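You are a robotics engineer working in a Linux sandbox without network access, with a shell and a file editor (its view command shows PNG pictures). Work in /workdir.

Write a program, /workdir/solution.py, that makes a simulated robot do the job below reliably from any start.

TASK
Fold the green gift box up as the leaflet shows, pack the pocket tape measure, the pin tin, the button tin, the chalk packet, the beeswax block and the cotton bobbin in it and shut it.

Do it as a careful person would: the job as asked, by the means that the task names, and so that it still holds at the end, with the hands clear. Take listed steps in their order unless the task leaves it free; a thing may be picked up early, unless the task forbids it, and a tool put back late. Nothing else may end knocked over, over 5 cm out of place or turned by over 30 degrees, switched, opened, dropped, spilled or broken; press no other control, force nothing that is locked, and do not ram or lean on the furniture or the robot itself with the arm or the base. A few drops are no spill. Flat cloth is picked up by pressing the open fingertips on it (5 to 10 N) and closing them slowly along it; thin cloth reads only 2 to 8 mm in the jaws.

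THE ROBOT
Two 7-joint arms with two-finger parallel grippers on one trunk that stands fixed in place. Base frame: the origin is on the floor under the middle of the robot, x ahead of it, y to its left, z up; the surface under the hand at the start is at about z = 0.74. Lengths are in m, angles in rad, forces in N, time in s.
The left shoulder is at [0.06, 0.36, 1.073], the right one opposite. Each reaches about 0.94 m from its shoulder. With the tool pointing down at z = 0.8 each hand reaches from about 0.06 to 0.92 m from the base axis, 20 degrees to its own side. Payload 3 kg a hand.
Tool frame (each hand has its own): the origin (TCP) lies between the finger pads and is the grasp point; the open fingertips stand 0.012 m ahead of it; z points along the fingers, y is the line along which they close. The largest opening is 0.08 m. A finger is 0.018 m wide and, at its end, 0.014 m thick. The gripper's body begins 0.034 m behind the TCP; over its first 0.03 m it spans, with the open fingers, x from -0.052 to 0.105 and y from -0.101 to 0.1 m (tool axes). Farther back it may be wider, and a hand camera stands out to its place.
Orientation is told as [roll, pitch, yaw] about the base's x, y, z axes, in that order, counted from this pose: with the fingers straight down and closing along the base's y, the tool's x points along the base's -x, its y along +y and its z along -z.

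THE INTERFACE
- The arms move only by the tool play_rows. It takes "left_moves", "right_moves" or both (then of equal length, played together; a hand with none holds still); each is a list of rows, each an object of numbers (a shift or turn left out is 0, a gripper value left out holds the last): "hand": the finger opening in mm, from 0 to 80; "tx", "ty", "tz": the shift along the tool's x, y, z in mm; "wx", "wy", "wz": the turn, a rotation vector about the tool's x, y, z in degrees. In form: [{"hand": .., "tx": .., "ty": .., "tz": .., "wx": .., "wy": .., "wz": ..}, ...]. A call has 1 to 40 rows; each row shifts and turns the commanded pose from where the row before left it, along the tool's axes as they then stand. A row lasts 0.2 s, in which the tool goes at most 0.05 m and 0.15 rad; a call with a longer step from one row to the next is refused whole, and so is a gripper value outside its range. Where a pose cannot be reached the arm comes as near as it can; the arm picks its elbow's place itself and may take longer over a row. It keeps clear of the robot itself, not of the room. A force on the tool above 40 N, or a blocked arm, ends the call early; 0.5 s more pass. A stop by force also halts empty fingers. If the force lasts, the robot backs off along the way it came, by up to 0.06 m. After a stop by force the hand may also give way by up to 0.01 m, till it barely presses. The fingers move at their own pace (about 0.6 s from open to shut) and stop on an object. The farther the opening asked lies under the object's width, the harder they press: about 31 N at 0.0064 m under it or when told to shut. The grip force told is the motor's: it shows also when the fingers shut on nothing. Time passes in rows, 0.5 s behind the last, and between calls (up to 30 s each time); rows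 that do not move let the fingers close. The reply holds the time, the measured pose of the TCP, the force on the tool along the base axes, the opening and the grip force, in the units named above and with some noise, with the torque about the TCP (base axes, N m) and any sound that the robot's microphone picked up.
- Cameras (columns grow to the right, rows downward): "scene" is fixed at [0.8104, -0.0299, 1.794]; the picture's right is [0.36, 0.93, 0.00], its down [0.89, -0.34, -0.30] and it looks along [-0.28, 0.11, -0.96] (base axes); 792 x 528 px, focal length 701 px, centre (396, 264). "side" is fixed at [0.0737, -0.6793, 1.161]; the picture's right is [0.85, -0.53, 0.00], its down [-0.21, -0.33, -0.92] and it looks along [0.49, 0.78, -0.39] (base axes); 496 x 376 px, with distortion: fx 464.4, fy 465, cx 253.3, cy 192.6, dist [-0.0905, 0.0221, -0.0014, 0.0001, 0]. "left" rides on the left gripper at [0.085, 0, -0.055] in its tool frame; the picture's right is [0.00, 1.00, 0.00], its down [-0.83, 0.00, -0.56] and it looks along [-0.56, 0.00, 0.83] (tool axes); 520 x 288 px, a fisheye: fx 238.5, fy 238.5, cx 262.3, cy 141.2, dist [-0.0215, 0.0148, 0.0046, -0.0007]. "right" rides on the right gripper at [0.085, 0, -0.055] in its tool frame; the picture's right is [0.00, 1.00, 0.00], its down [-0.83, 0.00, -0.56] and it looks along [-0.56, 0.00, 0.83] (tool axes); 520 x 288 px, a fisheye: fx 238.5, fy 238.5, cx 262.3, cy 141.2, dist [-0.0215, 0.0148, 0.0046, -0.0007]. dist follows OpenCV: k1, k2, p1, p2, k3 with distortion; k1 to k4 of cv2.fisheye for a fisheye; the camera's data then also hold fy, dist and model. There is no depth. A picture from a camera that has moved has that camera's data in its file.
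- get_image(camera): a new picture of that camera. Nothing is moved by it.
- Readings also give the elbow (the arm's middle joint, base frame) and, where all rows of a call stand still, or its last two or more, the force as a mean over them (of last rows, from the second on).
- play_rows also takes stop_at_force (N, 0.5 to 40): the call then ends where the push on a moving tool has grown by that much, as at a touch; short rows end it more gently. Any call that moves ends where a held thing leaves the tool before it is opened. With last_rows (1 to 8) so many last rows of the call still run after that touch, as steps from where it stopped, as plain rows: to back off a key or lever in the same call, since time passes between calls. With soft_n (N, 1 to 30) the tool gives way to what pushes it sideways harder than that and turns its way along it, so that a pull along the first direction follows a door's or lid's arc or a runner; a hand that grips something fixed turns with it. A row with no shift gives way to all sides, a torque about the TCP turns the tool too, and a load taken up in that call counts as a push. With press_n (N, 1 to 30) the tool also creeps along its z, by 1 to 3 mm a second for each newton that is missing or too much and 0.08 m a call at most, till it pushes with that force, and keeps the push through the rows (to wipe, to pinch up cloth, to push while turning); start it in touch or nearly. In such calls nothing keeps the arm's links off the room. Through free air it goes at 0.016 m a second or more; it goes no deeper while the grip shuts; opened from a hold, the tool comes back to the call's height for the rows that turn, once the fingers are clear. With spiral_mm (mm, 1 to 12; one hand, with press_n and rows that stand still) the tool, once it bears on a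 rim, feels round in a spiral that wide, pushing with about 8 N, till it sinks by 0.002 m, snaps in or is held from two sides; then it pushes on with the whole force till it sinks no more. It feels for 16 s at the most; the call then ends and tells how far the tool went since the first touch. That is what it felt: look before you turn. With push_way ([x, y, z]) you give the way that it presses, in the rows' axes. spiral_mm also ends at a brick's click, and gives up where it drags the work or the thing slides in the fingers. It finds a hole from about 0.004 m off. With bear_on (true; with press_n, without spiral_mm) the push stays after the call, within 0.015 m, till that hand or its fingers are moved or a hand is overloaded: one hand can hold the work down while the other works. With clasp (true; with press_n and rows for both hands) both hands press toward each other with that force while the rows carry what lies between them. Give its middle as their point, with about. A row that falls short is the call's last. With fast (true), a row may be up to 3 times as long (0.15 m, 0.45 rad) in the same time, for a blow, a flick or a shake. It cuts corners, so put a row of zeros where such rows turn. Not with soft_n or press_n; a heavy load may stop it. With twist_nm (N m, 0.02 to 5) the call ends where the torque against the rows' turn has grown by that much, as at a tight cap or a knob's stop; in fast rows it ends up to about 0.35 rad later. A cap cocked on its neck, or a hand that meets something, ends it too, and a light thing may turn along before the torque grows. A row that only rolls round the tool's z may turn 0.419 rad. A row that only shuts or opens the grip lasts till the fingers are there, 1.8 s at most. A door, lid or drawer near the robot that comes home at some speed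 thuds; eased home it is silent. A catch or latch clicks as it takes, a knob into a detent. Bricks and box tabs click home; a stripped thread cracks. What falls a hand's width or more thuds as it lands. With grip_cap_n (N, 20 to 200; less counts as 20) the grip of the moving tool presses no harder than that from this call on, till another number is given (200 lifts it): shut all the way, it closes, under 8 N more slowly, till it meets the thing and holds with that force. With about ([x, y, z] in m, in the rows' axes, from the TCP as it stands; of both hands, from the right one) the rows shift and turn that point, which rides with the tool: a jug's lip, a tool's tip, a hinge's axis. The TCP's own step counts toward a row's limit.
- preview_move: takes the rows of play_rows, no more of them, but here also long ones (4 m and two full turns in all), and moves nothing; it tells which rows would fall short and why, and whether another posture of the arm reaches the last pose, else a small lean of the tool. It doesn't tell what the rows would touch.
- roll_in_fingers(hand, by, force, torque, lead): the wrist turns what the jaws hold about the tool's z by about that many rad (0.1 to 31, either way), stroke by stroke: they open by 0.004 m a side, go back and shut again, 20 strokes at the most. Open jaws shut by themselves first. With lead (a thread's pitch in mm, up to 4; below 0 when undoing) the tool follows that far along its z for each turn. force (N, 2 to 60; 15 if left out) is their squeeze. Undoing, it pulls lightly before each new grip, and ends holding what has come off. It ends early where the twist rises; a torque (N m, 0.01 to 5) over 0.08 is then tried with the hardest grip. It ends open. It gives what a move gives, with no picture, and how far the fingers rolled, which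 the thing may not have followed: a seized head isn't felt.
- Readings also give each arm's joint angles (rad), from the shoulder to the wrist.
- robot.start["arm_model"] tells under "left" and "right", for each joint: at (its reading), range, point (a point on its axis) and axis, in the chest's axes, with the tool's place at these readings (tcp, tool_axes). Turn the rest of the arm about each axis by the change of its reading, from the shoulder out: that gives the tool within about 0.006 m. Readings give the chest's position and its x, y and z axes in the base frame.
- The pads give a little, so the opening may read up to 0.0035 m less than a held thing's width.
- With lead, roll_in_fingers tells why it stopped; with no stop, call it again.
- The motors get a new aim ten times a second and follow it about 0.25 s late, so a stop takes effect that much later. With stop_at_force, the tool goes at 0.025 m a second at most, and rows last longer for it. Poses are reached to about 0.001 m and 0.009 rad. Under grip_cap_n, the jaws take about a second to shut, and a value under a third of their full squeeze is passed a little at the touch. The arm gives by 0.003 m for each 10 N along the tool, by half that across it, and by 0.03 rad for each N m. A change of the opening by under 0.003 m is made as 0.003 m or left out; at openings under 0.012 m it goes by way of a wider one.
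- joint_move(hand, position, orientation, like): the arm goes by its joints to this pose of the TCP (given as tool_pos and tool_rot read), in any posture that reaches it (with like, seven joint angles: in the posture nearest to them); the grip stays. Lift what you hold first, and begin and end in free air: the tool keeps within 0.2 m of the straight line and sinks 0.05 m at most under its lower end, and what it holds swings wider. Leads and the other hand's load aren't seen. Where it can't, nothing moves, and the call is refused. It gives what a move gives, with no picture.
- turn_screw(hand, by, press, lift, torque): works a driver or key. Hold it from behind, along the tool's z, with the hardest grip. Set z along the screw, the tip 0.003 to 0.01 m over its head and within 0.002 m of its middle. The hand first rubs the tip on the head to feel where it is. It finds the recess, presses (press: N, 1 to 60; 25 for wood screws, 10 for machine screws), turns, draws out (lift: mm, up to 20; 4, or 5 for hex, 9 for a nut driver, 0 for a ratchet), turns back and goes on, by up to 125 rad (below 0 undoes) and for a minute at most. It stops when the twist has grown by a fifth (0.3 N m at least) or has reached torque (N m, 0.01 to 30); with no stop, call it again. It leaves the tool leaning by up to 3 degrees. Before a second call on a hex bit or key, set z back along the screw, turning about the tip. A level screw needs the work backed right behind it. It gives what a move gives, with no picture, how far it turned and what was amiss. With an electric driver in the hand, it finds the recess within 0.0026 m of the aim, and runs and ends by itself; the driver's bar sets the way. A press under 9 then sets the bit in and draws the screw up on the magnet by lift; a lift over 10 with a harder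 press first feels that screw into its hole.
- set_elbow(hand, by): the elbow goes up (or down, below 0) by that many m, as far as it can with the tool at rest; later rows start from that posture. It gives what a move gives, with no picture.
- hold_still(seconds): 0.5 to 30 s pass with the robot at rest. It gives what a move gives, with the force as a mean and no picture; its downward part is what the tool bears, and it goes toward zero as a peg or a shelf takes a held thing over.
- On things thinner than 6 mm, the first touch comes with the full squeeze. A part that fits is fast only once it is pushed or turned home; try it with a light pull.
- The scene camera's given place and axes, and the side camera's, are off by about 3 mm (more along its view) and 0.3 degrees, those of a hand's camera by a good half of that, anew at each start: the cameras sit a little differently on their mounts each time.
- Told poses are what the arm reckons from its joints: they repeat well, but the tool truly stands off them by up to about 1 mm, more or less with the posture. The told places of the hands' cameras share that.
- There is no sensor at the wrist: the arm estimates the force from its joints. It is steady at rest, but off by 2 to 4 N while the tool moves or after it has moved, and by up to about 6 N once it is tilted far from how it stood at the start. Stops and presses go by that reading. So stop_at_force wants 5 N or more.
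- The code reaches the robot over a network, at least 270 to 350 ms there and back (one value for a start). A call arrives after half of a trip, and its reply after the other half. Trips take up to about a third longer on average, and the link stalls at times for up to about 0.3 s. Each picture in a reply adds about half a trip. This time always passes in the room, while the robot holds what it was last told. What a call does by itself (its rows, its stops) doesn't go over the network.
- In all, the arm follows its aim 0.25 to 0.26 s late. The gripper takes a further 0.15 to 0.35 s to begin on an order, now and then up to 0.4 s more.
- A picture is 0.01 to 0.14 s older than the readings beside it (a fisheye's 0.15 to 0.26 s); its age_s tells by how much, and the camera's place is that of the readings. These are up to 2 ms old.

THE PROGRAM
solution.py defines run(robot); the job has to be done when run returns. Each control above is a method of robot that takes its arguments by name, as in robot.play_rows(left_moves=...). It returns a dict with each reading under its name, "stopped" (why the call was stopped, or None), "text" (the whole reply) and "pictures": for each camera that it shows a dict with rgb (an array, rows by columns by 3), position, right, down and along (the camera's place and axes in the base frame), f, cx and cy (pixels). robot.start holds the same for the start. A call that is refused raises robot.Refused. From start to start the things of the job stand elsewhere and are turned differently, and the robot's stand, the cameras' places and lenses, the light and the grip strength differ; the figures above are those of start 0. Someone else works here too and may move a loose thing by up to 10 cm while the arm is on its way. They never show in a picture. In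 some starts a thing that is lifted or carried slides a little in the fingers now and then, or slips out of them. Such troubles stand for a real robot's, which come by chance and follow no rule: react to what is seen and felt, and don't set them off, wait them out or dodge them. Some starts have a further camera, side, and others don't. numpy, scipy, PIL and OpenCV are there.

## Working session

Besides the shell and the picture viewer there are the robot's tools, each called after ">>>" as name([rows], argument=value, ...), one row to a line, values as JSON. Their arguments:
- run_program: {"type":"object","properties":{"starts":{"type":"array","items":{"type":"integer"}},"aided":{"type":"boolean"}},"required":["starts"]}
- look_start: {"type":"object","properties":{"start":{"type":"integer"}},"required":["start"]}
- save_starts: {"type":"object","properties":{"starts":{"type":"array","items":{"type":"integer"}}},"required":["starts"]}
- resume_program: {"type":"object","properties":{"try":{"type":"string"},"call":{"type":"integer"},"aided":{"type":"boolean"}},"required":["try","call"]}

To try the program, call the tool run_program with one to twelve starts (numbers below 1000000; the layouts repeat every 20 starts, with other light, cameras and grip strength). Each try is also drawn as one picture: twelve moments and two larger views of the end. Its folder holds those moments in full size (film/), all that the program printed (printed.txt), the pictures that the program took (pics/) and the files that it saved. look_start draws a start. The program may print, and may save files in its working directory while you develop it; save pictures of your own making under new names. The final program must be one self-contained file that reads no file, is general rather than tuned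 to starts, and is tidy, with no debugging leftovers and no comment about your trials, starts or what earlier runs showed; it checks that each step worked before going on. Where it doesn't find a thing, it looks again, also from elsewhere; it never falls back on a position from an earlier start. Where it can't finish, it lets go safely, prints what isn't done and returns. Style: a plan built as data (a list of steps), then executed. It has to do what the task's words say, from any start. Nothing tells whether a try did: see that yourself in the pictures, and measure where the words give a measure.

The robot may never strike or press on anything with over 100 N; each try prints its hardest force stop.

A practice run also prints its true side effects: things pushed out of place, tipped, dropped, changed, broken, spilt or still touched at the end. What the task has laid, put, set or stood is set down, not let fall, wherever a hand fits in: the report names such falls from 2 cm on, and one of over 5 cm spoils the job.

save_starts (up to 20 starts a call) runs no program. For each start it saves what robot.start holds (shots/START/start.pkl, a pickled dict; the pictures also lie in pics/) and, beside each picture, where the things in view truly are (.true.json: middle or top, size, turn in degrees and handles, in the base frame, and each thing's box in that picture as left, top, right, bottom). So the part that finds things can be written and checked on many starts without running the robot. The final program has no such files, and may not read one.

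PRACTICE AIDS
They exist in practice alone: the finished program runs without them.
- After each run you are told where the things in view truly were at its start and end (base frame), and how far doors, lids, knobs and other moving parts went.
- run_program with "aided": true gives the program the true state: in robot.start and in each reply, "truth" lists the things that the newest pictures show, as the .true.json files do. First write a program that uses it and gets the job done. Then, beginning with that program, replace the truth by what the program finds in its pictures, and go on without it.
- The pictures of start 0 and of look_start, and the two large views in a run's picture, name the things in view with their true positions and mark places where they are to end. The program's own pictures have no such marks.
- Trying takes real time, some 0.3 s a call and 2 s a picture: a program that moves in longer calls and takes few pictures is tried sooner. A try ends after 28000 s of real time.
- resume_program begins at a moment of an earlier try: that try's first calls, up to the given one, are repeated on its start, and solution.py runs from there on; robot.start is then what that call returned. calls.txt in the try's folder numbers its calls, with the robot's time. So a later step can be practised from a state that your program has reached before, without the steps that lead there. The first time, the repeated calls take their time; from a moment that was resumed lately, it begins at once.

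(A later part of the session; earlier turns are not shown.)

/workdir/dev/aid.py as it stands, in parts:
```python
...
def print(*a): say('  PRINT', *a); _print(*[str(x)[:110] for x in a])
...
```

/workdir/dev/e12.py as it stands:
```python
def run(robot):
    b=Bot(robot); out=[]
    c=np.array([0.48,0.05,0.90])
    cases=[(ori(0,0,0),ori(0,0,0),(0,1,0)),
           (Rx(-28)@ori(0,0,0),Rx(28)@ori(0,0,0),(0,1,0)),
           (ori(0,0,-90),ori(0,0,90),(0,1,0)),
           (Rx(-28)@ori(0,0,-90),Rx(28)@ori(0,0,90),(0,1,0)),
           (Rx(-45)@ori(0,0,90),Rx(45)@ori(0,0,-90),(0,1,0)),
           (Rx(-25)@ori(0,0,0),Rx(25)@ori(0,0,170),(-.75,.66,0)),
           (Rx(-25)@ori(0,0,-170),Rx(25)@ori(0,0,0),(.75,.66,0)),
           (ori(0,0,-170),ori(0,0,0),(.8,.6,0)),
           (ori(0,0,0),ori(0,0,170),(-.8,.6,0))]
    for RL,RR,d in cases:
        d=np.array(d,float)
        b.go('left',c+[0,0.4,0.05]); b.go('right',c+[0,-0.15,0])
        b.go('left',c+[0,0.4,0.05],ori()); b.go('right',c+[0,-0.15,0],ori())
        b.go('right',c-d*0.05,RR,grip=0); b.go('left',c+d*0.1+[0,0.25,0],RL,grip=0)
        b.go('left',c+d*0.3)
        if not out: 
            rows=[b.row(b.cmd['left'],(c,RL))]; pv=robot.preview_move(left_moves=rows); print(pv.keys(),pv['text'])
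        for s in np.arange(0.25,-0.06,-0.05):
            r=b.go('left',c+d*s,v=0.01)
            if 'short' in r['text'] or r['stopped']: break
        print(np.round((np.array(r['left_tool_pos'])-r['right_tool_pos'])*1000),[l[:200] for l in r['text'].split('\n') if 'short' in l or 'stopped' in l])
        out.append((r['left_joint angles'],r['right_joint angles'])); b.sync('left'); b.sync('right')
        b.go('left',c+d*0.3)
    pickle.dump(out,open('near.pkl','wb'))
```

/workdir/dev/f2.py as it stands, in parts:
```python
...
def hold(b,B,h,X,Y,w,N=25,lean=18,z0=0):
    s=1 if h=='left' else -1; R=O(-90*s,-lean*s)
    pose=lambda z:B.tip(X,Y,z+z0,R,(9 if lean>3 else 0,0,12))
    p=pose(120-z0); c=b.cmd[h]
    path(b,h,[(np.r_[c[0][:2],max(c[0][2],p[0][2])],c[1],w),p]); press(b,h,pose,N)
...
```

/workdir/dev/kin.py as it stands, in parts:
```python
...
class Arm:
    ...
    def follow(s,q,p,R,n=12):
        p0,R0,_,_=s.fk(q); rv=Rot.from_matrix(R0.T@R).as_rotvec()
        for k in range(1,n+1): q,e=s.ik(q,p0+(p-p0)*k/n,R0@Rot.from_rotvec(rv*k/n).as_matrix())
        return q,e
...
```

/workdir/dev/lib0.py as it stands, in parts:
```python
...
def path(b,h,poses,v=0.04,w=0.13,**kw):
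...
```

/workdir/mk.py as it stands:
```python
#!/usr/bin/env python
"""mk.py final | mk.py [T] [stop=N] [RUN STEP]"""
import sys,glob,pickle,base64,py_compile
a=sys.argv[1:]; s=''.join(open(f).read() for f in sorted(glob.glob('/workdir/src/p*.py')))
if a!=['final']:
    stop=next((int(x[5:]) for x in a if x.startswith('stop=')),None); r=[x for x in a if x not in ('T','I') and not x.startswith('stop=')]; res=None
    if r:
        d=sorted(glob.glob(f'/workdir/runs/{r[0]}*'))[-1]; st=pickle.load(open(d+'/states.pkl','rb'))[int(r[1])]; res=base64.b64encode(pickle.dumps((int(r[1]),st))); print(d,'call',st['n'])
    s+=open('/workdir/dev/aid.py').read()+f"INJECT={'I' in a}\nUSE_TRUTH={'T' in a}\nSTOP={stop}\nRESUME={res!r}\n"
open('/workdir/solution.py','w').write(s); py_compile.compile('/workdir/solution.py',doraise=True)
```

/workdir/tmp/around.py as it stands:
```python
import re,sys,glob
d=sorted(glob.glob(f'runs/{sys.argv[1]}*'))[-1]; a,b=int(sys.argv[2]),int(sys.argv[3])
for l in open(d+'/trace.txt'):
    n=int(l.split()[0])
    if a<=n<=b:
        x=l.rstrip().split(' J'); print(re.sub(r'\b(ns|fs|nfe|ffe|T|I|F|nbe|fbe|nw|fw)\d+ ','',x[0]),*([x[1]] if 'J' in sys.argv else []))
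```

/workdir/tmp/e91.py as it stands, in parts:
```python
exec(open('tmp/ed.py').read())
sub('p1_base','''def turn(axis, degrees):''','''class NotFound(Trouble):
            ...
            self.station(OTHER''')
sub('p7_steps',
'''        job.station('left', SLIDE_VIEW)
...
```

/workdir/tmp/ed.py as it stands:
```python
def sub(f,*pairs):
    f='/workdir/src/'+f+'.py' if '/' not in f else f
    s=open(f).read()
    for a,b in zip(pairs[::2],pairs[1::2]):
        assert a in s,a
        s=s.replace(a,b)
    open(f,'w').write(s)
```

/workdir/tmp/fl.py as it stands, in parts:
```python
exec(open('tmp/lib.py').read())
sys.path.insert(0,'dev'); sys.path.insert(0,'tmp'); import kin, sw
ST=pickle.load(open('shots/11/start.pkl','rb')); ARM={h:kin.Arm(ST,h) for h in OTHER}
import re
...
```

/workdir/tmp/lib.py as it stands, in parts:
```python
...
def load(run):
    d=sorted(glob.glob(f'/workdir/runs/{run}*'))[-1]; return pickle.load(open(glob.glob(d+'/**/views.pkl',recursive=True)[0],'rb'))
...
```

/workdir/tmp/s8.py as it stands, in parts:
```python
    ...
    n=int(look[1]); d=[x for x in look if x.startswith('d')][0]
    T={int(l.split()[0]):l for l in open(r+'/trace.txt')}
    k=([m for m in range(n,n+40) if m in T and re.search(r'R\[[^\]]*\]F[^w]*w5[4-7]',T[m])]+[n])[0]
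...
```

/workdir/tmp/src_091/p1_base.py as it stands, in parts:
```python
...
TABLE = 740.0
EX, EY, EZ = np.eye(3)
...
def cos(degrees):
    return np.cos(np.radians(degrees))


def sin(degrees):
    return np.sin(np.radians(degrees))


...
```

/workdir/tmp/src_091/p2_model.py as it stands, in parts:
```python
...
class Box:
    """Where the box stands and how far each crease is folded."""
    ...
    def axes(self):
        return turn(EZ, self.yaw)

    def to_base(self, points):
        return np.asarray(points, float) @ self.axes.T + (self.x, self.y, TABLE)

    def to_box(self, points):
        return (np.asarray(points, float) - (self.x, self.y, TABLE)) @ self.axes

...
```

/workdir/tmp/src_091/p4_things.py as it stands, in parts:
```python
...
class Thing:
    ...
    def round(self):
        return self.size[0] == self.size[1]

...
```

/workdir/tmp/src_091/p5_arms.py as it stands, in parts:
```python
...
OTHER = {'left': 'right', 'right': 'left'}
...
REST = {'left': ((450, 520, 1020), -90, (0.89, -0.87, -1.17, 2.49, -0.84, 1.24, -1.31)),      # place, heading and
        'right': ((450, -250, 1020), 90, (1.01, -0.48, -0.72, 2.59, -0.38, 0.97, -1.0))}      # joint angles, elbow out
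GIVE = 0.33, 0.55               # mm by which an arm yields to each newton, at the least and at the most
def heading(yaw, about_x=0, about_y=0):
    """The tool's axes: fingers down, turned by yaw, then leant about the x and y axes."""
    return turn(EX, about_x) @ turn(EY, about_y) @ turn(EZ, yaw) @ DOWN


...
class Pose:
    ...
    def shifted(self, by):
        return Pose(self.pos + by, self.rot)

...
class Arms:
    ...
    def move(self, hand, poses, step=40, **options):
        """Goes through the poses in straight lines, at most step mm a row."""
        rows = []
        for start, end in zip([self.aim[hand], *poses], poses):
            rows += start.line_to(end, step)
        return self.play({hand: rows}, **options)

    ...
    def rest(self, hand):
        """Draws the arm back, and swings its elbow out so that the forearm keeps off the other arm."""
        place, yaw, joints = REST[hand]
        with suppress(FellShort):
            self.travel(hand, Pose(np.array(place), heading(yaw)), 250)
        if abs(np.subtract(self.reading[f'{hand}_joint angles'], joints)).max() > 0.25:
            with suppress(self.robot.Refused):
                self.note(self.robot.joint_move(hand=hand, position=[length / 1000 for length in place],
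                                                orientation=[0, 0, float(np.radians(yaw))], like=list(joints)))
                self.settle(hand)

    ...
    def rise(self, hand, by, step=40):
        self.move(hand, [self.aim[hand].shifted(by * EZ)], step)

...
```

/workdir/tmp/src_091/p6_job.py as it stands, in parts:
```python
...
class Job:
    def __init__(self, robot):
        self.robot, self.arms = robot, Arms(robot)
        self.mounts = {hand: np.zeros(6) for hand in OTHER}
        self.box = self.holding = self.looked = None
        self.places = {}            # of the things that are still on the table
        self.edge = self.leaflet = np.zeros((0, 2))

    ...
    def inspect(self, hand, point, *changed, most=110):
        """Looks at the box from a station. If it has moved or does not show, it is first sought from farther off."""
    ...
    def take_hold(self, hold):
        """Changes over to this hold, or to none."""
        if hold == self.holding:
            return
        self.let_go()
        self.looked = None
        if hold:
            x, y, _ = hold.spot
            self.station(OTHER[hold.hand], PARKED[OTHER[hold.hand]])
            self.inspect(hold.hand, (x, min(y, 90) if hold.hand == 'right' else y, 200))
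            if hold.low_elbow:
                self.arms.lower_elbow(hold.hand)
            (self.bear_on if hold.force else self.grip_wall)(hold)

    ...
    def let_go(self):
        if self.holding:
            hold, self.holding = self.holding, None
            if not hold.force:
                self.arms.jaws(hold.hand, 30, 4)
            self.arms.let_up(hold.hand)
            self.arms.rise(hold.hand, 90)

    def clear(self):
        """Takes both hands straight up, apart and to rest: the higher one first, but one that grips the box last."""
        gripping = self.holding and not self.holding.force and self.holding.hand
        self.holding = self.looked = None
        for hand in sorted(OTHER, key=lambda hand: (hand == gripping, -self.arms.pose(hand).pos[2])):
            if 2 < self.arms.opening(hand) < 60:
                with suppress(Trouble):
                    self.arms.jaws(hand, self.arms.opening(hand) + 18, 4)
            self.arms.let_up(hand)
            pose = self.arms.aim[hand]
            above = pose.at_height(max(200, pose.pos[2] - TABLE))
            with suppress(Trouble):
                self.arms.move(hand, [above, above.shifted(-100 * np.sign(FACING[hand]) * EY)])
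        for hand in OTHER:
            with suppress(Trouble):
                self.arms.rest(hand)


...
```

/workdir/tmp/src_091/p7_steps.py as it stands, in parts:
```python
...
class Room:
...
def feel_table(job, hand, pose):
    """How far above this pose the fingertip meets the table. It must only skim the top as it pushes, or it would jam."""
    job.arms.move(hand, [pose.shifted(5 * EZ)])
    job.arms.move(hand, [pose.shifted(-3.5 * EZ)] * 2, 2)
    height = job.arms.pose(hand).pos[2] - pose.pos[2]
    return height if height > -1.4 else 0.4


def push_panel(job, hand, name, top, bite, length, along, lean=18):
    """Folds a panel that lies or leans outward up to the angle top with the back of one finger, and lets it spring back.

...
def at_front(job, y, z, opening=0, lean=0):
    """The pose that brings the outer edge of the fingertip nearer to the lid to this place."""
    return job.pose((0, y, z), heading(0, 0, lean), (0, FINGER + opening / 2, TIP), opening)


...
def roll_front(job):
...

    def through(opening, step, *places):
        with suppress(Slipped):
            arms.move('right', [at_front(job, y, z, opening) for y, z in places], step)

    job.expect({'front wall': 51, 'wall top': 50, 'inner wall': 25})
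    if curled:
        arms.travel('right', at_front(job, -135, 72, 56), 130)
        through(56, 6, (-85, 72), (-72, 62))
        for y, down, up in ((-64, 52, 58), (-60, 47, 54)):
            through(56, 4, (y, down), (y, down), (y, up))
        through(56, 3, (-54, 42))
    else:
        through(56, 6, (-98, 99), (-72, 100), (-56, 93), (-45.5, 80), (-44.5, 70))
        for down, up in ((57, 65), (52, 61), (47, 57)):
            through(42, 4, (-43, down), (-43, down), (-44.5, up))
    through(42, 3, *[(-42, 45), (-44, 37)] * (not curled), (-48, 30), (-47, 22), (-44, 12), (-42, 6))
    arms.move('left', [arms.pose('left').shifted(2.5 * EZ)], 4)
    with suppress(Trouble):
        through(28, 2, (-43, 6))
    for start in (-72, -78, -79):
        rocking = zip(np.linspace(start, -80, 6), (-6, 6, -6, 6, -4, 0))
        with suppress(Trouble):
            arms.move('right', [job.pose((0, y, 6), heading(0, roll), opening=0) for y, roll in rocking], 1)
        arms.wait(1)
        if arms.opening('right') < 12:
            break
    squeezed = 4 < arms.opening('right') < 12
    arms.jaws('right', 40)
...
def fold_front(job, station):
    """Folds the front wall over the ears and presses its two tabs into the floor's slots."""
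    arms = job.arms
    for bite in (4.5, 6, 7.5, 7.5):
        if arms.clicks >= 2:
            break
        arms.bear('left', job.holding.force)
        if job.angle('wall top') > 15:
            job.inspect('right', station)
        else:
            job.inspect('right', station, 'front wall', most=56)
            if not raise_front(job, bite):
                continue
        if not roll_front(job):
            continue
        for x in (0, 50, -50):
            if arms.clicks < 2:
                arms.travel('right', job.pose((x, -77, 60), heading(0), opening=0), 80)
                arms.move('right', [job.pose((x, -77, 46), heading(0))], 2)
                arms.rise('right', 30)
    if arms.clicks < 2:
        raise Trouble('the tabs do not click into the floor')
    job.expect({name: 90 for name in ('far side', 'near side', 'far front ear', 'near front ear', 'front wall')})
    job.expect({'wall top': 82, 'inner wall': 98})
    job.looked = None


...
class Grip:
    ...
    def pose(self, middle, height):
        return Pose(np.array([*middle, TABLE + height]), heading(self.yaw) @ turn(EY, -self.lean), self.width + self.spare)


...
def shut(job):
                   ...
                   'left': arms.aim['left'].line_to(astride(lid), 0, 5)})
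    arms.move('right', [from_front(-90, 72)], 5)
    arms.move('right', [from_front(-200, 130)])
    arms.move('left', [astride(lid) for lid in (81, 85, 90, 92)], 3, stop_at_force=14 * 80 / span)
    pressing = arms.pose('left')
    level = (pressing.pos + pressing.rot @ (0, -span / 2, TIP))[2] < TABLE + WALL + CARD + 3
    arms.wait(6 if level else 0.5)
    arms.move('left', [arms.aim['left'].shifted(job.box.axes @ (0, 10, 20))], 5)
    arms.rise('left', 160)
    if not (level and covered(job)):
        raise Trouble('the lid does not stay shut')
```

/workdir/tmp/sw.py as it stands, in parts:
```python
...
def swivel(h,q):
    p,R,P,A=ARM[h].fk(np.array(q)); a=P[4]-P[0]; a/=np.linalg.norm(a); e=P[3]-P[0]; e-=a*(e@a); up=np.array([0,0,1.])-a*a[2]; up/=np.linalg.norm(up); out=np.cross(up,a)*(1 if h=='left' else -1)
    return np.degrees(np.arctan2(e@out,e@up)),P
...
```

```bash
cd /workdir && python tmp/around.py 091_start427 355 366 | cut -c1-160; python tmp/around.py 091_start427 384 406 | cut -c1-160; python tmp/around.py 091_start422 237 240 J | cut -c1-200;  python tmp/around.py 091_start438 249 251 J | cut -c1-200; python tmp/around.py 091_start422 176 179 J | cut -c1-200; python tmp/around.py 091_start425 183 186 J | cut -c1-200
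```

```text
355 t893 530,49 L[-1,421,199]F-0,1,-1w0e0 R[-0,-76,70]F-1,-1,-2w80e1
356 t894 530,49 L[-1,421,199]F0,1,-1w0e0 R[-1,-76,68]F-5,-2,7w80e4
357 t896 530,49 L[-1,421,200]F-0,1,-1w0e1 R[-1,-76,68]F-7,-2,14w80e7
358 t897 530,49 L[-1,421,200]F-0,1,-1w0e1 R[-0,-76,68]F-9,-1,17w80e8
359 t901 530,49 fl8 L[0,339,212]F-1,1,-2w0e1 R[-0,-76,68]F-8,-2,17w80e8
360 t903 531,47 L4 fl9 B38 L[1,268,105]F-0,1,-2w9e22 R[0,-75,67]F-1,-2,-1w80e8
361 t905 532,47 L4 fl8 B38 L[2,269,104]F-0,0,-2w27e1 R[0,-76,68]F-1,-1,-1w80e1
362 t906 532,47 L4 fl8 B38 L[1,268,116]F0,0,-4w27e1 R[0,-76,68]F-1,-1,-1w80e1
363 t908 532,47 fl8 L[13,367,200]F-0,-1,-2w27e1 R[0,-76,68]F-2,-1,-1w80e1
364 t910 532,47 fl8 L[14,367,200]F-0,-1,-2w27e1 R[0,-76,80]F0,-1,-3w80e0
365 t912 532,47 L4 fl8 B42 L[14,367,200]F-0,-0,-3w27e1 R[-13,-176,201]F-0,1,-1w80e2
366 t917 532,47 fl8 L[-23,477,280]F1,1,-1w27e2 R[-13,-175,201]F1,0,-1w80e2
384 t964 533,42 B90 L67 fl12 L[-1,55,70]F-0,1,2w80e1 R[0,-191,151]F3,-0,-2w0e1
386 t967 533,40 B90 L68 fl12 L[-1,57,69]F0,0,1w74e1 R[1,-185,151]F2,1,-2w0e1
388 t972 533,40 B90 L68 fl12 L[-1,59,70]F1,0,0w74e1 R[0,-111,108]F-1,0,-1w0e1
389 t976 534,41 B85 L74 L[-0,62,70]F1,8,1w75e2 R[1,-85,87]F-2,-10,3w0e7
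390 t978 534,41 B86 L77 fl-8 L[0,60,68]F-0,12,2w75e3 R[1,-86,81]F-1,-10,6w0e7
391 t980 534,40 B89 L81 fl-40 L[-0,57,66]F2,5,0w74e1 R[0,-84,75]F1,-3,3w0e4
392 t982 534,39 B88 L84 fl-42 L[-0,55,64]F-1,5,-0w74e1 R[0,-85,70]F-1,-2,2w0e3
393 t983 534,38 B89 L79 fl-10 L[-0,53,65]F-0,1,0w74e1 R[-0,-105,77]F-0,1,0w0e1
394 t985 534,38 B89 L79 L[-0,53,65]F0,1,-1w74e1 R[0,-216,136]F-1,2,-3w0e2
395 t987 534,37 B90 L88 L[0,49,60]F-1,3,7w74e3 R[0,-215,136]F-0,2,-3w0e2
396 t994 534,37 B90 L88 L[0,49,60]F-1,3,7w74e3 R[0,-216,136]F-0,1,-3w0e2
397 t996 534,37 B86 L80 L[-0,58,77]F1,-0,-1w74e1 R[0,-216,136]F-0,1,-3w0e2
398 t997 534,37 L53 fl-4 B51 L[-1,59,237]F1,1,-2w74e1 R[0,-216,136]F0,0,-2w0e2
399 t1001 365,350 B-20 L-8 fl34 L[0,419,199]F-1,1,-1w2e1 R[0,-216,136]F1,-0,-3w0e2
400 t1004 365,350 B-20 L-8 fl34 L[1,419,199]F-2,1,-1w2e0 R[-0,-131,201]F-0,-1,-3w0e2
402 t1006 365,350 B-20 L-8 fl34 L[1,419,199]F-2,0,-1w2e1 R[1,-131,213]F0,0,-1w0e1
403 t1008 365,350 B-20 L-7 fl34 L[1,419,199]F-2,1,-1w2e1 R[-11,-231,213]F-2,1,-2w0e1
404 t1010 593,246  L[1,419,199]F-0,1,-1w20e1 R[-10,-231,213]F-1,0,-2w0e1
405 t1011 593,246  L[1,419,212]F-0,2,-2w20e1 R[-10,-231,212]F-1,0,-2w0e1
406 t1013 593,246  L[12,519,211]F0,-1,-1w20e1 R[-11,-231,213]F-2,1,-0w0e1
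238 t612 491,124 L[4,350,87]F-1,0,0w0e0 R[-1,158,17]F-7,-4,24w80e15 1.82,-0.49,-2.13,2.41,-0.62,0.90,0.29/1.00,1.02,-0.02,1.39,0.44,0.52,-1.02
239 t613 491,124 L[0,347,17]F-1,1,0w0e0 R[-1,158,17]F-8,-5,26w80e15 2.00,-0.55,-2.47,2.52,-1.12,0.37,0.64/1.00,1.02,-0.02,1.39,0.44,0.52,-1.02
240 t615 491,124 L[-0,349,13]F1,0,2w10e4 R[-0,158,18]F-0,-3,2w80e16 2.00,-0.56,-2.48,2.52,-1.14,0.37,0.65/0.99,1.02,-0.02,1.39,0.43,0.52,-1.02
249 t624 496,146 L[4,349,87]F-1,0,2w0e1 R[-1,157,17]F-5,-3,26w80e15 1.78,-0.50,-2.13,2.39,-0.64,0.92,0.28/0.50,1.25,0.68,1.25,-0.67,0.64,-0.46
250 t626 496,146 L[0,348,18]F1,1,-0w0e1 R[-1,157,17]F-5,-3,26w80e15 1.93,-0.57,-2.44,2.51,-1.11,0.40,0.59/0.50,1.25,0.68,1.25,-0.67,0.64,-0.46
251 t627 496,146 L[1,348,12]F-4,-0,11w1e4 R[-1,157,17]F-1,-1,4w80e16 1.94,-0.58,-2.46,2.50,-1.13,0.40,0.60/0.50,1.24,0.68,1.25,-0.66,0.64,-0.46
176 t453 486,120 L[15,274,17]F-5,1,26w80e11 R[-152,201,87]F-2,0,0w0e1 1.41,-1.43,-1.98,2.44,-1.47,0.95,-0.93/0.97,0.85,0.29,1.47,-0.28,0.86,-0.29
177 t454 486,120 L[15,274,17]F-5,1,26w80e11 R[-149,203,17]F-1,-1,-1w0e1 1.41,-1.43,-1.98,2.44,-1.47,0.95,-0.93/0.99,0.99,0.26,1.41,-0.31,0.78,-0.28
178 t456 486,120 L[15,274,17]F-5,1,27w80e11 R[-149,203,9]F-2,-1,0w0e1 1.41,-1.43,-1.98,2.44,-1.47,0.95,-0.93/1.00,1.01,0.26,1.40,-0.31,0.78,-0.28
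179 t460 486,121 L[16,274,17]F0,1,3w80e11 R[-140,204,16]F-1,-0,1w0e6 1.41,-1.43,-1.98,2.44,-1.47,0.95,-0.93/0.99,1.01,0.26,1.37,-0.31,0.80,-0.29
184 t471 527,103 L[14,275,17]F2,-1,26w80e11 R[-152,201,86]F0,-1,-0w0e1 1.65,-1.44,-1.95,2.22,-1.34,0.96,-1.05/0.73,1.01,0.56,1.29,-0.57,1.00,-0.15
185 t473 527,103 L[14,275,17]F2,-1,26w80e11 R[-150,202,17]F-1,-0,0w0e1 1.65,-1.44,-1.95,2.22,-1.34,0.96,-1.05/0.75,1.15,0.54,1.22,-0.63,0.94,-0.14
186 t474 523,104 L[14,275,18]F-0,1,3w80e11 R[-146,202,16]F-1,-1,0w0e78 1.65,-1.43,-1.95,2.22,-1.34,0.97,-1.05/0.75,1.16,0.54,1.21,-0.62,0.94,-0.15
```

```bash
cd /workdir && cat > tmp/s12.py <<'EOF'
import sys,re,glob,pickle,numpy as np
for r in sorted(sum([glob.glob('runs/'+a+'*') for a in sys.argv[1:]],[])):
    L=open(r+'/log.txt').read().split('\n'); step=None; o={}
    S=pickle.load(open(r+'/states.pkl','rb'))
    for l in L:
        m=re.match(r'(\d+) ',l)
        if m: step=int(m.group(1))
        if l.startswith('  table'): o.setdefault(step,[]).append(l.split()[3])
        if step==12 and ' look ' in l and "['nw']" in l:
            m=re.search(r'nw-?\d+/(\d+)',l); o.setdefault(step,[]).append('>'+(m.group(1) if m else '0'))
        if 'stopped in' in l and ' N' in l and 'PRINT' not in l: o.setdefault(step,[]).append('STOP')
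    e=''
    if 12 in S:
        x,y,yaw,_=S[12]['box']; ed=S[12]['edge']; px=x-129*np.cos(np.radians(yaw))-202*np.sin(np.radians(yaw)); py=y+202
        rim=ed[abs(ed[:,1]-py)<200,0]; e=f'over{np.median(rim)-px:.0f}' if len(rim) else ''
    print(r[-7:],e,' '.join(f"{k}:{','.join(v)}" for k,v in o.items() if k<15))
EOF
python tmp/s12.py 091 090 089
```

```text
tart245 over32 2:0.3 3:-3.5 8:0.3 12:-3.1,>91 13:0.0 14:-0.3
tart246 over-60 2:-0.3 3:-0.2,-0.1 8:-0.3 12:-0.9,>13,-0.8,>90 13:STOP,STOP,STOP,1.2 14:0.8
tart264 over-49 2:-0.1 3:-0.2 8:-0.1 12:-0.1,>14,>98 13:0.5 14:0.3
tart266 over-60 2:0.6 3:0.4 8:0.4 12:0.7,>91 13:0.4 14:0.2
tart267 over20 2:0.9 3:-3.1,-3.0 8:0.7 12:-3.4,>91 13:0.9 14:0.8
tart268 over-82 2:0.1 3:0.2 8:0.0 12:0.3,>18,>99 13:0.3 14:0.3
tart271 over-41 2:0.7 3:0.4 8:0.5 12:0.5,>15,>100 13:0.2 14:0.4
tart274 over-36 2:0.5 3:0.2 8:0.5 12:0.3,>92 13:0.3 14:0.3
tart281 over-97 2:-0.3 3:-0.2 8:0.1 12:-0.2,>17,>98 13:0.3 14:STOP,0.4
tart289 over9 2:0.3 3:-4.1 8:0.3,STOP 12:-3.3,>14,>99 13:-0.3 14:-0.3
tart293 over-11 2:-0.2 3:-3.1 8:0.0 12:-3.5,>18,>98 13:0.3 14:0.3
tart296 over-19 2:0.4 3:-3.1 8:0.3 12:0.3,>92 13:0.3 14:0.3
tart400 over-71 2:-0.5 3:-0.5 8:-0.2 12:-0.5,>15,>98 13:0.2 14:0.2
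tart401 over-89 2:1.4 3:0.9 8:1.0 12:1.0,>14,>99 13:0.3 14:0.1
tart403 over-6 2:0.0 3:-3.1,-4.1 8:0.1 12:-3.6,>0,0.2,>14,>14,0.0,>98 13:0.4 14:0.2
tart406 over-58 2:0.6 3:0.6 8:STOP,0.4 12:0.6,>11,0.7,>91 13:0.3 14:0.1
tart409 over6 2:0.2 3:-3.9 8:0.2 12:-3.5,>11,-3.2,>90 13:0.1 14:0.4
tart410 over14 2:0.4 3:-3.9 8:0.2 9:STOP 12:-3.5,>13,>14,-3.6,>98 13:-0.6 14:-0.8
tart412 over-74 2:-0.3 3:-0.2 8:-0.1 12:-0.3,>14,>99 13:0.2 14:0.4
tart413 over-9 2:0.4 3:-3.2 8:0.4 12:-3.2,>14,>99 13:0.3 14:0.2
tart415 over-89 2:0.0 3:0.4,0.2 8:0.1 12:-0.2,>14,>99 13:-0.2 14:-0.1
tart416 over-24 2:0.3 3:-4.2 8:0.4,STOP 12:0.4,>13,>99 13:0.6 14:0.4
tart417 over-25 2:-0.3 3:-3.5 8:-0.3 12:-3.7,>18,>98 13:0.3 14:0.3
tart419 over-20 2:1.4 3:-2.9 8:0.9 12:-3.9,>92 13:0.2 14:0.1
tart422 over-9 2:0.4 3:-2.6,0.4 8:0.4 12:-3.1,>0,-3.1,STOP,>0,0.3,>17,>99 13:0.3 14:STOP,0.3
tart424 over-36 2:1.0 3:-3.9,-3.7 8:0.9 12:1.1,>13,>100 13:0.1 14:0.1
tart425 over25 2:0.1 3:-3.5 8:0.4 12:-2.7,>15,STOP,>17,>92 13:0.5 14:0.4
tart426 over-54 2:0.2 3:0.4 8:0.3 12:0.3,>18,>99 13:0.5 14:0.4
tart427 over4 2:-0.4 3:-3.4 8:-0.1 12:-3.3,>20,>98 13:0.5 14:0.2
tart428 over-76 2:0.2 3:0.2 8:0.1 12:0.1,>92 13:0.3 14:0.3
tart429 over13 2:-0.3 3:-4.3 8:-0.1 12:-3.8,>12,-3.3,>91 13:0.5 14:0.5
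tart431 over-44 2:1.9 3:1.6 8:1.5 12:1.3,>92 13:0.0 14:0.1
tart432 over-76 1:STOP 2:-0.1 3:0.1,0.2 8:0.4 12:0.1,>14,>98 13:0.7 14:0.5
tart434 over-29 2:-0.4 3:-3.2,-0.2 8:-0.2 12:-0.3,>16,>99 13:0.2 14:0.3
tart436  2:0.2 3:-3.7 8:0.1,STOP,STOP,STOP,STOP,STOP
tart438 over38 2:0.1 3:-3.6 8:0.1 12:-3.7,>10,-3.2,>91 13:0.2 14:STOP,0.4
```

```bash
cd /workdir && python tmp/around.py 091_start432 396 426 | cut -c1-130 | grep -v "^41[0-6]"; python tmp/around.py 091_start432 440 450 | cut -c1-130;  python tmp/around.py 091_start438 552 560 | cut -c1-130; python tmp/around.py 091_start438 573 577 | cut -c1-130
```

```text
397 t992 502,110 B90 L69 fl33 L[0,58,69]F-2,1,2w74e1 R[-1,-111,107]F-0,0,-1w0e1
398 t997 502,110 B86 L78 fl82 L[0,60,69]F-1,7,1w75e1 R[1,-82,86]F-0,-7,1w0e4
399 t998 502,110 B86 L78 fl82 L[1,59,68]F-1,8,2w75e2 R[1,-83,84]F-1,-7,9w0e7
400 t1000 502,110 B86 L78 fl82 L[1,58,67]F-2,9,3w75e3 R[2,-85,80]F-1,-7,11w0e8
401 t1002 502,110 B88 L76 fl86 L[1,56,69]F-6,10,16w74e4 R[1,-88,72]F0,-12,1w0e7
402 t1004 502,109 B90 L78 fl45 L[0,53,64]F-0,1,2w74e1 R[-0,-106,77]F0,-0,-3w0e2
403 t1006 502,109 B90 L78 L[0,53,64]F-1,1,2w74e1 R[-1,-215,136]F1,0,-4w0e2
404 t1008 502,108 B90 L87 L[1,49,63]F-2,0,4w74e6 R[-1,-215,136]F0,0,-4w0e2
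405 t1009 502,108 B90 L87 L[1,49,62]F-0,-1,4w74e0 R[-1,-215,136]F0,-0,-5w0e0
406 t1011 502,108 B86 L76 L[-1,60,81]F-2,1,1w74e2 R[-1,-215,136]F0,1,-6w0e0
407 t1013 502,108 L51 fl34 B51 L[1,62,241]F-0,1,0w74e4 R[-1,-215,136]F1,-0,-4w0e0
408 t1014 502,108 L51 fl34 B51 L[1,62,251]F-0,2,1w74e4 R[-1,-215,136]F1,0,-4w0e0
409 t1016 502,108 L51 fl34 B51 L[8,161,250]F-1,1,0w74e3 R[-1,-215,136]F0,0,-4w0e0
418 t1038 502,108 L[-3,421,200]F-1,0,1w0e0 R[-0,-77,70]F1,1,-3w80e1
419 t1039 502,108 L[-3,421,200]F-1,0,1w0e0 R[-0,-76,68]F-1,-0,6w79e5
420 t1041 502,108 L[-3,421,200]F-1,0,1w0e0 R[-0,-76,68]F-2,0,14w79e8
421 t1042 502,108 L[-3,421,200]F-1,0,1w0e0 R[-0,-76,68]F-3,0,16w79e9
422 t1046 502,108 L[-1,339,213]F-1,1,1w0e2 R[-0,-76,68]F-3,-0,17w79e9
423 t1048 502,108 L51 B51 L[0,246,97]F-4,0,2w0e2 R[-0,-76,68]F-3,-1,16w79e9
424 t1055 503,108 L59 fl34 B63 L[1,43,173]F-2,2,1w0e3 R[0,-75,68]F-3,0,16w79e9
425 t1060 503,108 B66 L59 L[1,96,117]F-1,3,6w80e4 R[0,-75,68]F-3,0,15w79e9
426 t1062 504,101 B66 L59 L[2,90,114]F-1,1,4w80e10 R[2,-78,66]F2,-0,-5w80e8
440 t1091 504,101 L[-3,427,201]F-1,1,0w0e1 R[0,-77,68]F-5,-0,14w80e8
441 t1092 504,101 L[-3,427,201]F-1,1,0w0e1 R[0,-77,68]F-5,1,17w80e8
442 t1096 504,101 L[-0,340,211]F-1,2,0w0e1 R[0,-77,67]F-5,-0,17w80e8
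443 t1098 504,101 L51 B51 L[1,247,97]F-2,1,2w0e1 R[0,-77,67]F-4,1,17w80e8
444 t1105 504,101 L60 fl34 B65 L[1,44,170]F-1,3,-0w0e1 R[1,-77,67]F-4,0,18w80e8
445 t1110 504,101 B66 L59 L[1,97,115]F0,2,6w80e2 R[1,-77,67]F-4,-0,17w80e8
446 t1112 505,100 B67 L59 L[3,91,112]F-4,17,17w79e8 R[2,-78,68]F-3,-2,17w80e9
447 t1114 505,100 B70 L58 L[3,87,111]F-2,9,15w80e6 R[2,-78,68]F-3,-1,17w80e9
448 t1117 505,100 B73 L57 fl34 L[3,84,110]F-1,2,11w80e4 R[2,-228,88]F2,1,-3w80e1
449 t1119 505,100 B74 L57 fl34 L[2,85,108]F-2,2,9w80e3 R[0,-190,150]F3,-0,-2w35e1
450 t1122 504,88 B76 L58 fl34 L[5,67,100]F1,2,4w80e34 R[-0,-192,150]F2,-2,-2w0e2
552 t1300 516,95 L[-1,340,212]F1,1,0w0e1 R[1,-77,68]F0,-2,17w80e7
553 t1302 516,95 L53 B51 L[-0,248,96]F-1,-1,1w0e1 R[1,-77,68]F-1,-2,15w80e7
554 t1309 516,95 L61 fl31 B63 L[-1,45,170]F-1,5,1w0e2 R[1,-77,68]F-0,-1,17w80e7
555 t1314 516,95 B65 L60 L[0,98,115]F1,2,11w80e2 R[1,-77,68]F1,-3,17w80e7
556 t1316 517,93 B66 L60 L[1,91,112]F-3,18,18w80e8 R[1,-78,68]F-0,-3,16w80e7
557 t1318 517,93 B67 L59 L[1,90,112]F-2,14,17w80e7 R[1,-78,68]F-0,-3,16w80e7
558 t1321 517,90 B69 L58 fl31 L[1,86,112]F1,2,18w80e6 R[2,-229,88]F2,1,2w80e1
559 t1322 517,90 B69 L58 fl31 L[1,86,112]F1,1,18w80e5 R[1,-190,151]F2,0,1w54e1
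560 t1325 518,79 B70 L57 fl31 L[3,76,109]F2,1,2w80e45 R[1,-190,150]F0,-1,1w0e1
573 t1353 518,78 L[-1,339,211]F0,1,-2w0e1 R[1,-76,68]F-2,-1,16w80e6
574 t1355 518,78 L53 B52 L[1,247,97]F1,0,-1w0e1 R[1,-76,68]F-3,-1,16w80e6
575 t1362 518,78 L61 fl31 B62 L[1,45,171]F-1,3,2w0e1 R[1,-76,68]F-3,-1,16w80e6
576 t1367 519,78 B65 L60 L[2,96,116]F1,2,8w80e4 R[1,-76,68]F-1,-0,14w80e6
577 t1368 519,69 B64 L60 L[3,90,115]F-1,1,3w80e10 R[2,-78,67]F0,-1,1w80e6
```

```bash
cd /workdir && cat > tmp/fl2.py <<'EOF'
exec(open('tmp/lib.py').read())
sys.path.insert(0,'dev'); sys.path.insert(0,'tmp'); import kin, sw
ST=pickle.load(open('shots/11/start.pkl','rb')); ARM={h:kin.Arm(ST,h) for h in OTHER}
import re,glob
A=ARM['right']
def margin(box,q):
    p=box.to_base((0,-77.5,28))/1000; R=box.axes@heading(0)
    p0,R0,_,_=A.fk(q); q,_=A.follow(q,box.to_base((0,-77.5,200))/1000,box.axes@heading(90)); q,e=A.follow(q,p,R)
    p,R,P,X=A.fk(q); W=box.to_box(P[4]*1000); a6=box.axes.T@X[5]
    c=np.array([(x,-10,211) for x in range(-69,70,6)])
    return round(sw.swivel('right',q)[0]), round(((c-W)@a6).min()), round(np.linalg.norm(c-W,axis=1).min())
for r in sorted(glob.glob('runs/09[01]*')):
    S=pickle.load(open(r+'/states.pkl','rb'))
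    if 15 not in S: continue
    n=S[15]['n']; T={int(l.split()[0]):l for l in open(r+'/trace.txt')}
    l=T[max(k for k in T if k<=n)]; q=np.array(list(map(float,l.split(' J')[1].split('/')[1].split(','))))
    log=open(r+'/log.txt').read(); cleared='PRINT' in log[:log.index('15 raise')]
    print(r[-12:],cleared,margin(Box(*S[15]['box']),q))
q=np.array(ST['right_joint angles']); print(q)
q,e=A.follow(q,np.array([.45,-.25,1.02]),heading(90)); print(q.round(2),e,sw.swivel('right',q))
for like in (q,np.array(REST['right'][2]),np.array([0,-0.35,0.28,2.53,0.1,0.95,-1.35])):
    like,e=A.ik(like,np.array([.45,-.25,1.02]),heading(90)); print(like.round(2),[margin(Box(*b),like) for b in ((437,145,3),(510,100,0),(555,70,8),(440,160,-8))])
EOF
python tmp/fl2.py
```

```text
090_start400 False (11, -4, 134)
090_start401 False (10, -17, 141)
090_start403 False (14, -33, 149)
090_start406 True (-1, 3, 129)
090_start409 False (10, -26, 145)
090_start410 False (5, -22, 144)
090_start412 False (10, -8, 136)
090_start413 False (2, 18, 119)
090_start415 False (19, -18, 142)
090_start416 False (6, -12, 138)
090_start417 False (16, -50, 155)
090_start419 False (15, -34, 149)
091_start422 True (-23, 53, 89)
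091_start424 False (6, -12, 139)
091_start425 True (-26, 49, 93)
091_start426 False (18, -32, 148)
091_start427 False (17, -10, 137)
091_start428 False (4, -14, 140)
091_start429 False (16, -30, 147)
091_start431 False (13, -20, 143)
091_start432 False (9, -8, 136)
091_start434 False (13, -36, 150)
091_start438 True (-25, 52, 90)
[ 0.012 -0.506  0.059  2.681  0.035  0.965  0.044]
[ 0.37 -0.37 -0.09  2.6  -0.04  0.91 -1.26] 3.910566770942726e-07 (np.float64(2.12455546074795), array([[ 0.06      , -0.3599    ,  1.073     ],
       [ 0.06      , -0.3599    ,  1.073     ],
       [-0.04641214, -0.40091518,  1.36767676],
       [ 0.02774457, -0.38049897,  1.39732841],
       [ 0.36611804, -0.27667503,  1.22703357],
       [ 0.36611804, -0.27667503,  1.22703357],
       [ 0.44993971, -0.2500598 ,  1.12000004]]))
[ 0.37 -0.37 -0.09  2.6  -0.04  0.91 -1.26] [(-2, 4, 128), (-4, 17, 119), (-7, 42, 100), (-2, -19, 142)]
[ 1.01 -0.48 -0.72  2.58 -0.38  0.97 -1.  ] [(-21, 43, 99), (-25, 52, 90), (-29, 65, 71), (-20, 21, 117)]
[ 0.01 -0.38  0.26  2.6   0.12  0.92 -1.39] [(6, -17, 141), (4, -4, 134), (3, 22, 115), (6, -39, 151)]
```

```bash
cd /workdir && cat >> tmp/fl2.py <<'EOF'
print()
for q1 in (-0.2,-0.4,-0.6):
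    like=np.array([q1,-0.4,0.26-q1*0.9,2.6,0.12-0.4*q1,0.92,-1.4])
    like,e=A.ik(like,np.array([.45,-.25,1.02]),heading(90)); print(like.round(2),round(sw.swivel('right',like)[0]),[margin(Box(*b),like) for b in ((437,145,3),(510,100,0),(555,70,8),(544,141,9),(440,160,-8))])
EOF
python tmp/fl2.py | tail -3
```

```text
[-0.17 -0.4   0.44  2.59  0.21  0.93 -1.46] -11 [(10, -26, 146), (8, -13, 139), (8, 13, 122), (10, 5, 128), (10, -47, 154)]
[-0.33 -0.44  0.6   2.59  0.3   0.95 -1.53] -16 [(14, -34, 149), (13, -22, 144), (12, 4, 128), (14, -3, 133), (14, -54, 155)]
[-0.48 -0.49  0.74  2.58  0.4   0.97 -1.61] -21 [(17, -40, 151), (16, -29, 147), (17, -3, 133), (19, -10, 137), (-39, 40, 101)]
```

```bash
cd /workdir && cat > tmp/e92.py <<'EOF'
exec(open('tmp/ed.py').read())
sub('p5_arms',
'''(1.01, -0.48, -0.72, 2.59, -0.38, 0.97, -1.0))}      # joint angles, elbow out''','''(-0.33, -0.44, 0.6, 2.59, 0.3, 0.95, -1.53))}        # joint angles''',
'''"""Draws the arm back, and swings its elbow out so that the forearm keeps off the other arm."""''','''"""Draws the arm back into a posture from which it works with its elbow out, away from the other arm."""''')
sub('p6_job',
'''        self.box = self.holding = self.looked = None
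''','''        self.levels = {hand: 0.0 for hand in OTHER}         # at which each hand last felt the table
        self.box = self.holding = self.looked = None
''',
'''            self.inspect(hold.hand, (x,''','''            if not hold.force:
                self.arms.rest(hold.hand)
            self.inspect(hold.hand, (x,''',
'max(200, pose.pos[2] - TABLE))\n            with','max(250, pose.pos[2] - TABLE))\n            with')
sub('p7_steps',
'''It must only skim the top as it pushes, or it would jam."""
    job.arms.move(hand, [pose.shifted(5 * EZ)])
    job.arms.move(hand, [pose.shifted(-3.5 * EZ)] * 2, 2)
    height = job.arms.pose(hand).pos[2] - pose.pos[2]
    return height if height > -1.4 else 0.4
''','''It must only skim the top as it pushes, or it would jam."""
    job.arms.move(hand, [pose.shifted(4 * EZ)])
    job.arms.move(hand, [pose.shifted(-3.5 * EZ)] * 2, 1)
    height = job.arms.pose(hand).pos[2] - pose.pos[2]
    if height < -1.4:       # the finger is beyond the table's edge
        return max(job.levels[hand], 0.4)
    job.levels[hand] = height
    return height
''',
'''    def through(opening, step, *places):
        with suppress(Slipped):
            arms.move('right', [at_front(job, y, z, opening) for y, z in places], step)
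''','''    def through(step, *places):
        with suppress(Slipped):
            arms.move('right', [at_front(job, y, z, np.interp(z, (12, 30), (42, 56))) for y, z in places], step)
''',
'through(56, ','through(','through(42, ','through(',
"        through(28, 2, (-43, 6))\n","        arms.move('right', [at_front(job, -43, 6, 28)], 2)\n",
'for bite in (4.5, 6, 7.5, 7.5):','for bite in (5.5, 6.5, 7.5, 7.5):',
"    arms.rise('left', 160)\n","    arms.rise('left', 220)\n")
EOF
python tmp/e92.py && grep -n "def roll_front" -A40 src/p7_steps.py | tail -32 && ./mk.py final && python tmp/fake.py 480 120 0 | cut -c1-900 && python tmp/fake.py 550 80 8 | cut -c1-900
```

```text
224-
225-    def through(step, *places):
226-        with suppress(Slipped):
227-            arms.move('right', [at_front(job, y, z, np.interp(z, (12, 30), (42, 56))) for y, z in places], step)
228-
229-    job.expect({'front wall': 51, 'wall top': 50, 'inner wall': 25})
230-    if curled:
231-        arms.travel('right', at_front(job, -135, 72, 56), 130)
232-        through(6, (-85, 72), (-72, 62))
233-        for y, down, up in ((-64, 52, 58), (-60, 47, 54)):
234-            through(4, (y, down), (y, down), (y, up))
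235-        through(3, (-54, 42))
236-    else:
237-        through(6, (-98, 99), (-72, 100), (-56, 93), (-45.5, 80), (-44.5, 70))
238-        for down, up in ((57, 65), (52, 61), (47, 57)):
239-            through(4, (-43, down), (-43, down), (-44.5, up))
240-    through(3, *[(-42, 45), (-44, 37)] * (not curled), (-48, 30), (-47, 22), (-44, 12), (-42, 6))
241-    arms.move('left', [arms.pose('left').shifted(2.5 * EZ)], 4)
242-    with suppress(Trouble):
243-        arms.move('right', [at_front(job, -43, 6, 28)], 2)
244-    for start in (-72, -78, -79):
245-        rocking = zip(np.linspace(start, -80, 6), (-6, 6, -6, 6, -4, 0))
246-        with suppress(Trouble):
247-            arms.move('right', [job.pose((0, y, 6), heading(0, roll), opening=0) for y, roll in rocking], 1)
248-        arms.wait(1)
249-        if arms.opening('right') < 12:
250-            break
251-    squeezed = 4 < arms.opening('right') < 12
252-    arms.jaws('right', 40)
253-    arms.rise('right', 70, 20)
254-    return squeezed
255-
[480.0, 120.0, 0.0]
{'10 gap': (15, 'body', 'black'), '12 gap': (16, 'black', 'body')}
:eoNone l0..1 r-2..1 | 1:eo6 l3..80 r1..1 JMl | 2:eo309 l20..91 r1..13 JMl | 3:eo188 r-1..14 | 4:eo188 l22..33 r2..16 | 5:eo172 r11..28 | 6:eo172 r7..15 | 7:eo172 r-5..14(q7 0.03) | 8:eo172 l25..25 r2..11 | 9:eo172 l17..81 r1..2 | 10:eo310 l7..92(q1 0.05) r1..21 g31 JMl | 11:eo112 l23..91(q2 0.08) r-3..20 g32 | 12:eo320 r15..19 g28 | 13:eo320 l36..91(q2 0.08) r15..22 g45 JMl | 14:eo189 l-10..36 g44 | 15:eo-54 l-18..71 r-11..22 g49 JMl | 16:eo194 r8..22 | 17:eo194 r9..26 | 18:eo194 r10..26 | 19:eo194 r12..31 | 20:eo194 r13..31 | 21:eo194 r14..27 | 22:eo194 l-26..47(q1 0.06) r20..42
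[550.0, 80.0, 8.0]
{'10 gap': (15, 'body', 'black'), '12 gap': (16, 'black', 'body')}
:eoNone l0..1 r-2..2 | 1:eo6 l3..81 r2..2 JMl | 2:eo295 l21..94 r2..14 JMl | 3:eo187 r-1..16 | 4:eo187 l20..33 r7..19 | 5:eo183 r14..31 | 6:eo183 r8..15 | 7:eo183 r-10..18 | 8:eo183 l28..28 r6..18 | 9:eo183 l17..83 r6..7 | 10:eo296 l22..95(q1 0.01) r8..27 g31 JMl | 11:eo152 l30..90(q2 0.07) r0..27 g32 | 12:eo317 r22..25 g28 | 13:eo317 l32..90(q2 0.07) r22..30 g45 JMl | 14:eo167 l-8..32 g44 | 15:eo-47 l-20..73 r-20..29 g49 JMl | 16:eo177 r13..32 | 17:eo177 r16..34 | 18:eo177 r17..35 | 19:eo177 r18..38 | 20:eo177 r19..38 | 21:eo177 r20..35 | 22:eo177 l-13..51(q1 0.01) r30..52
```

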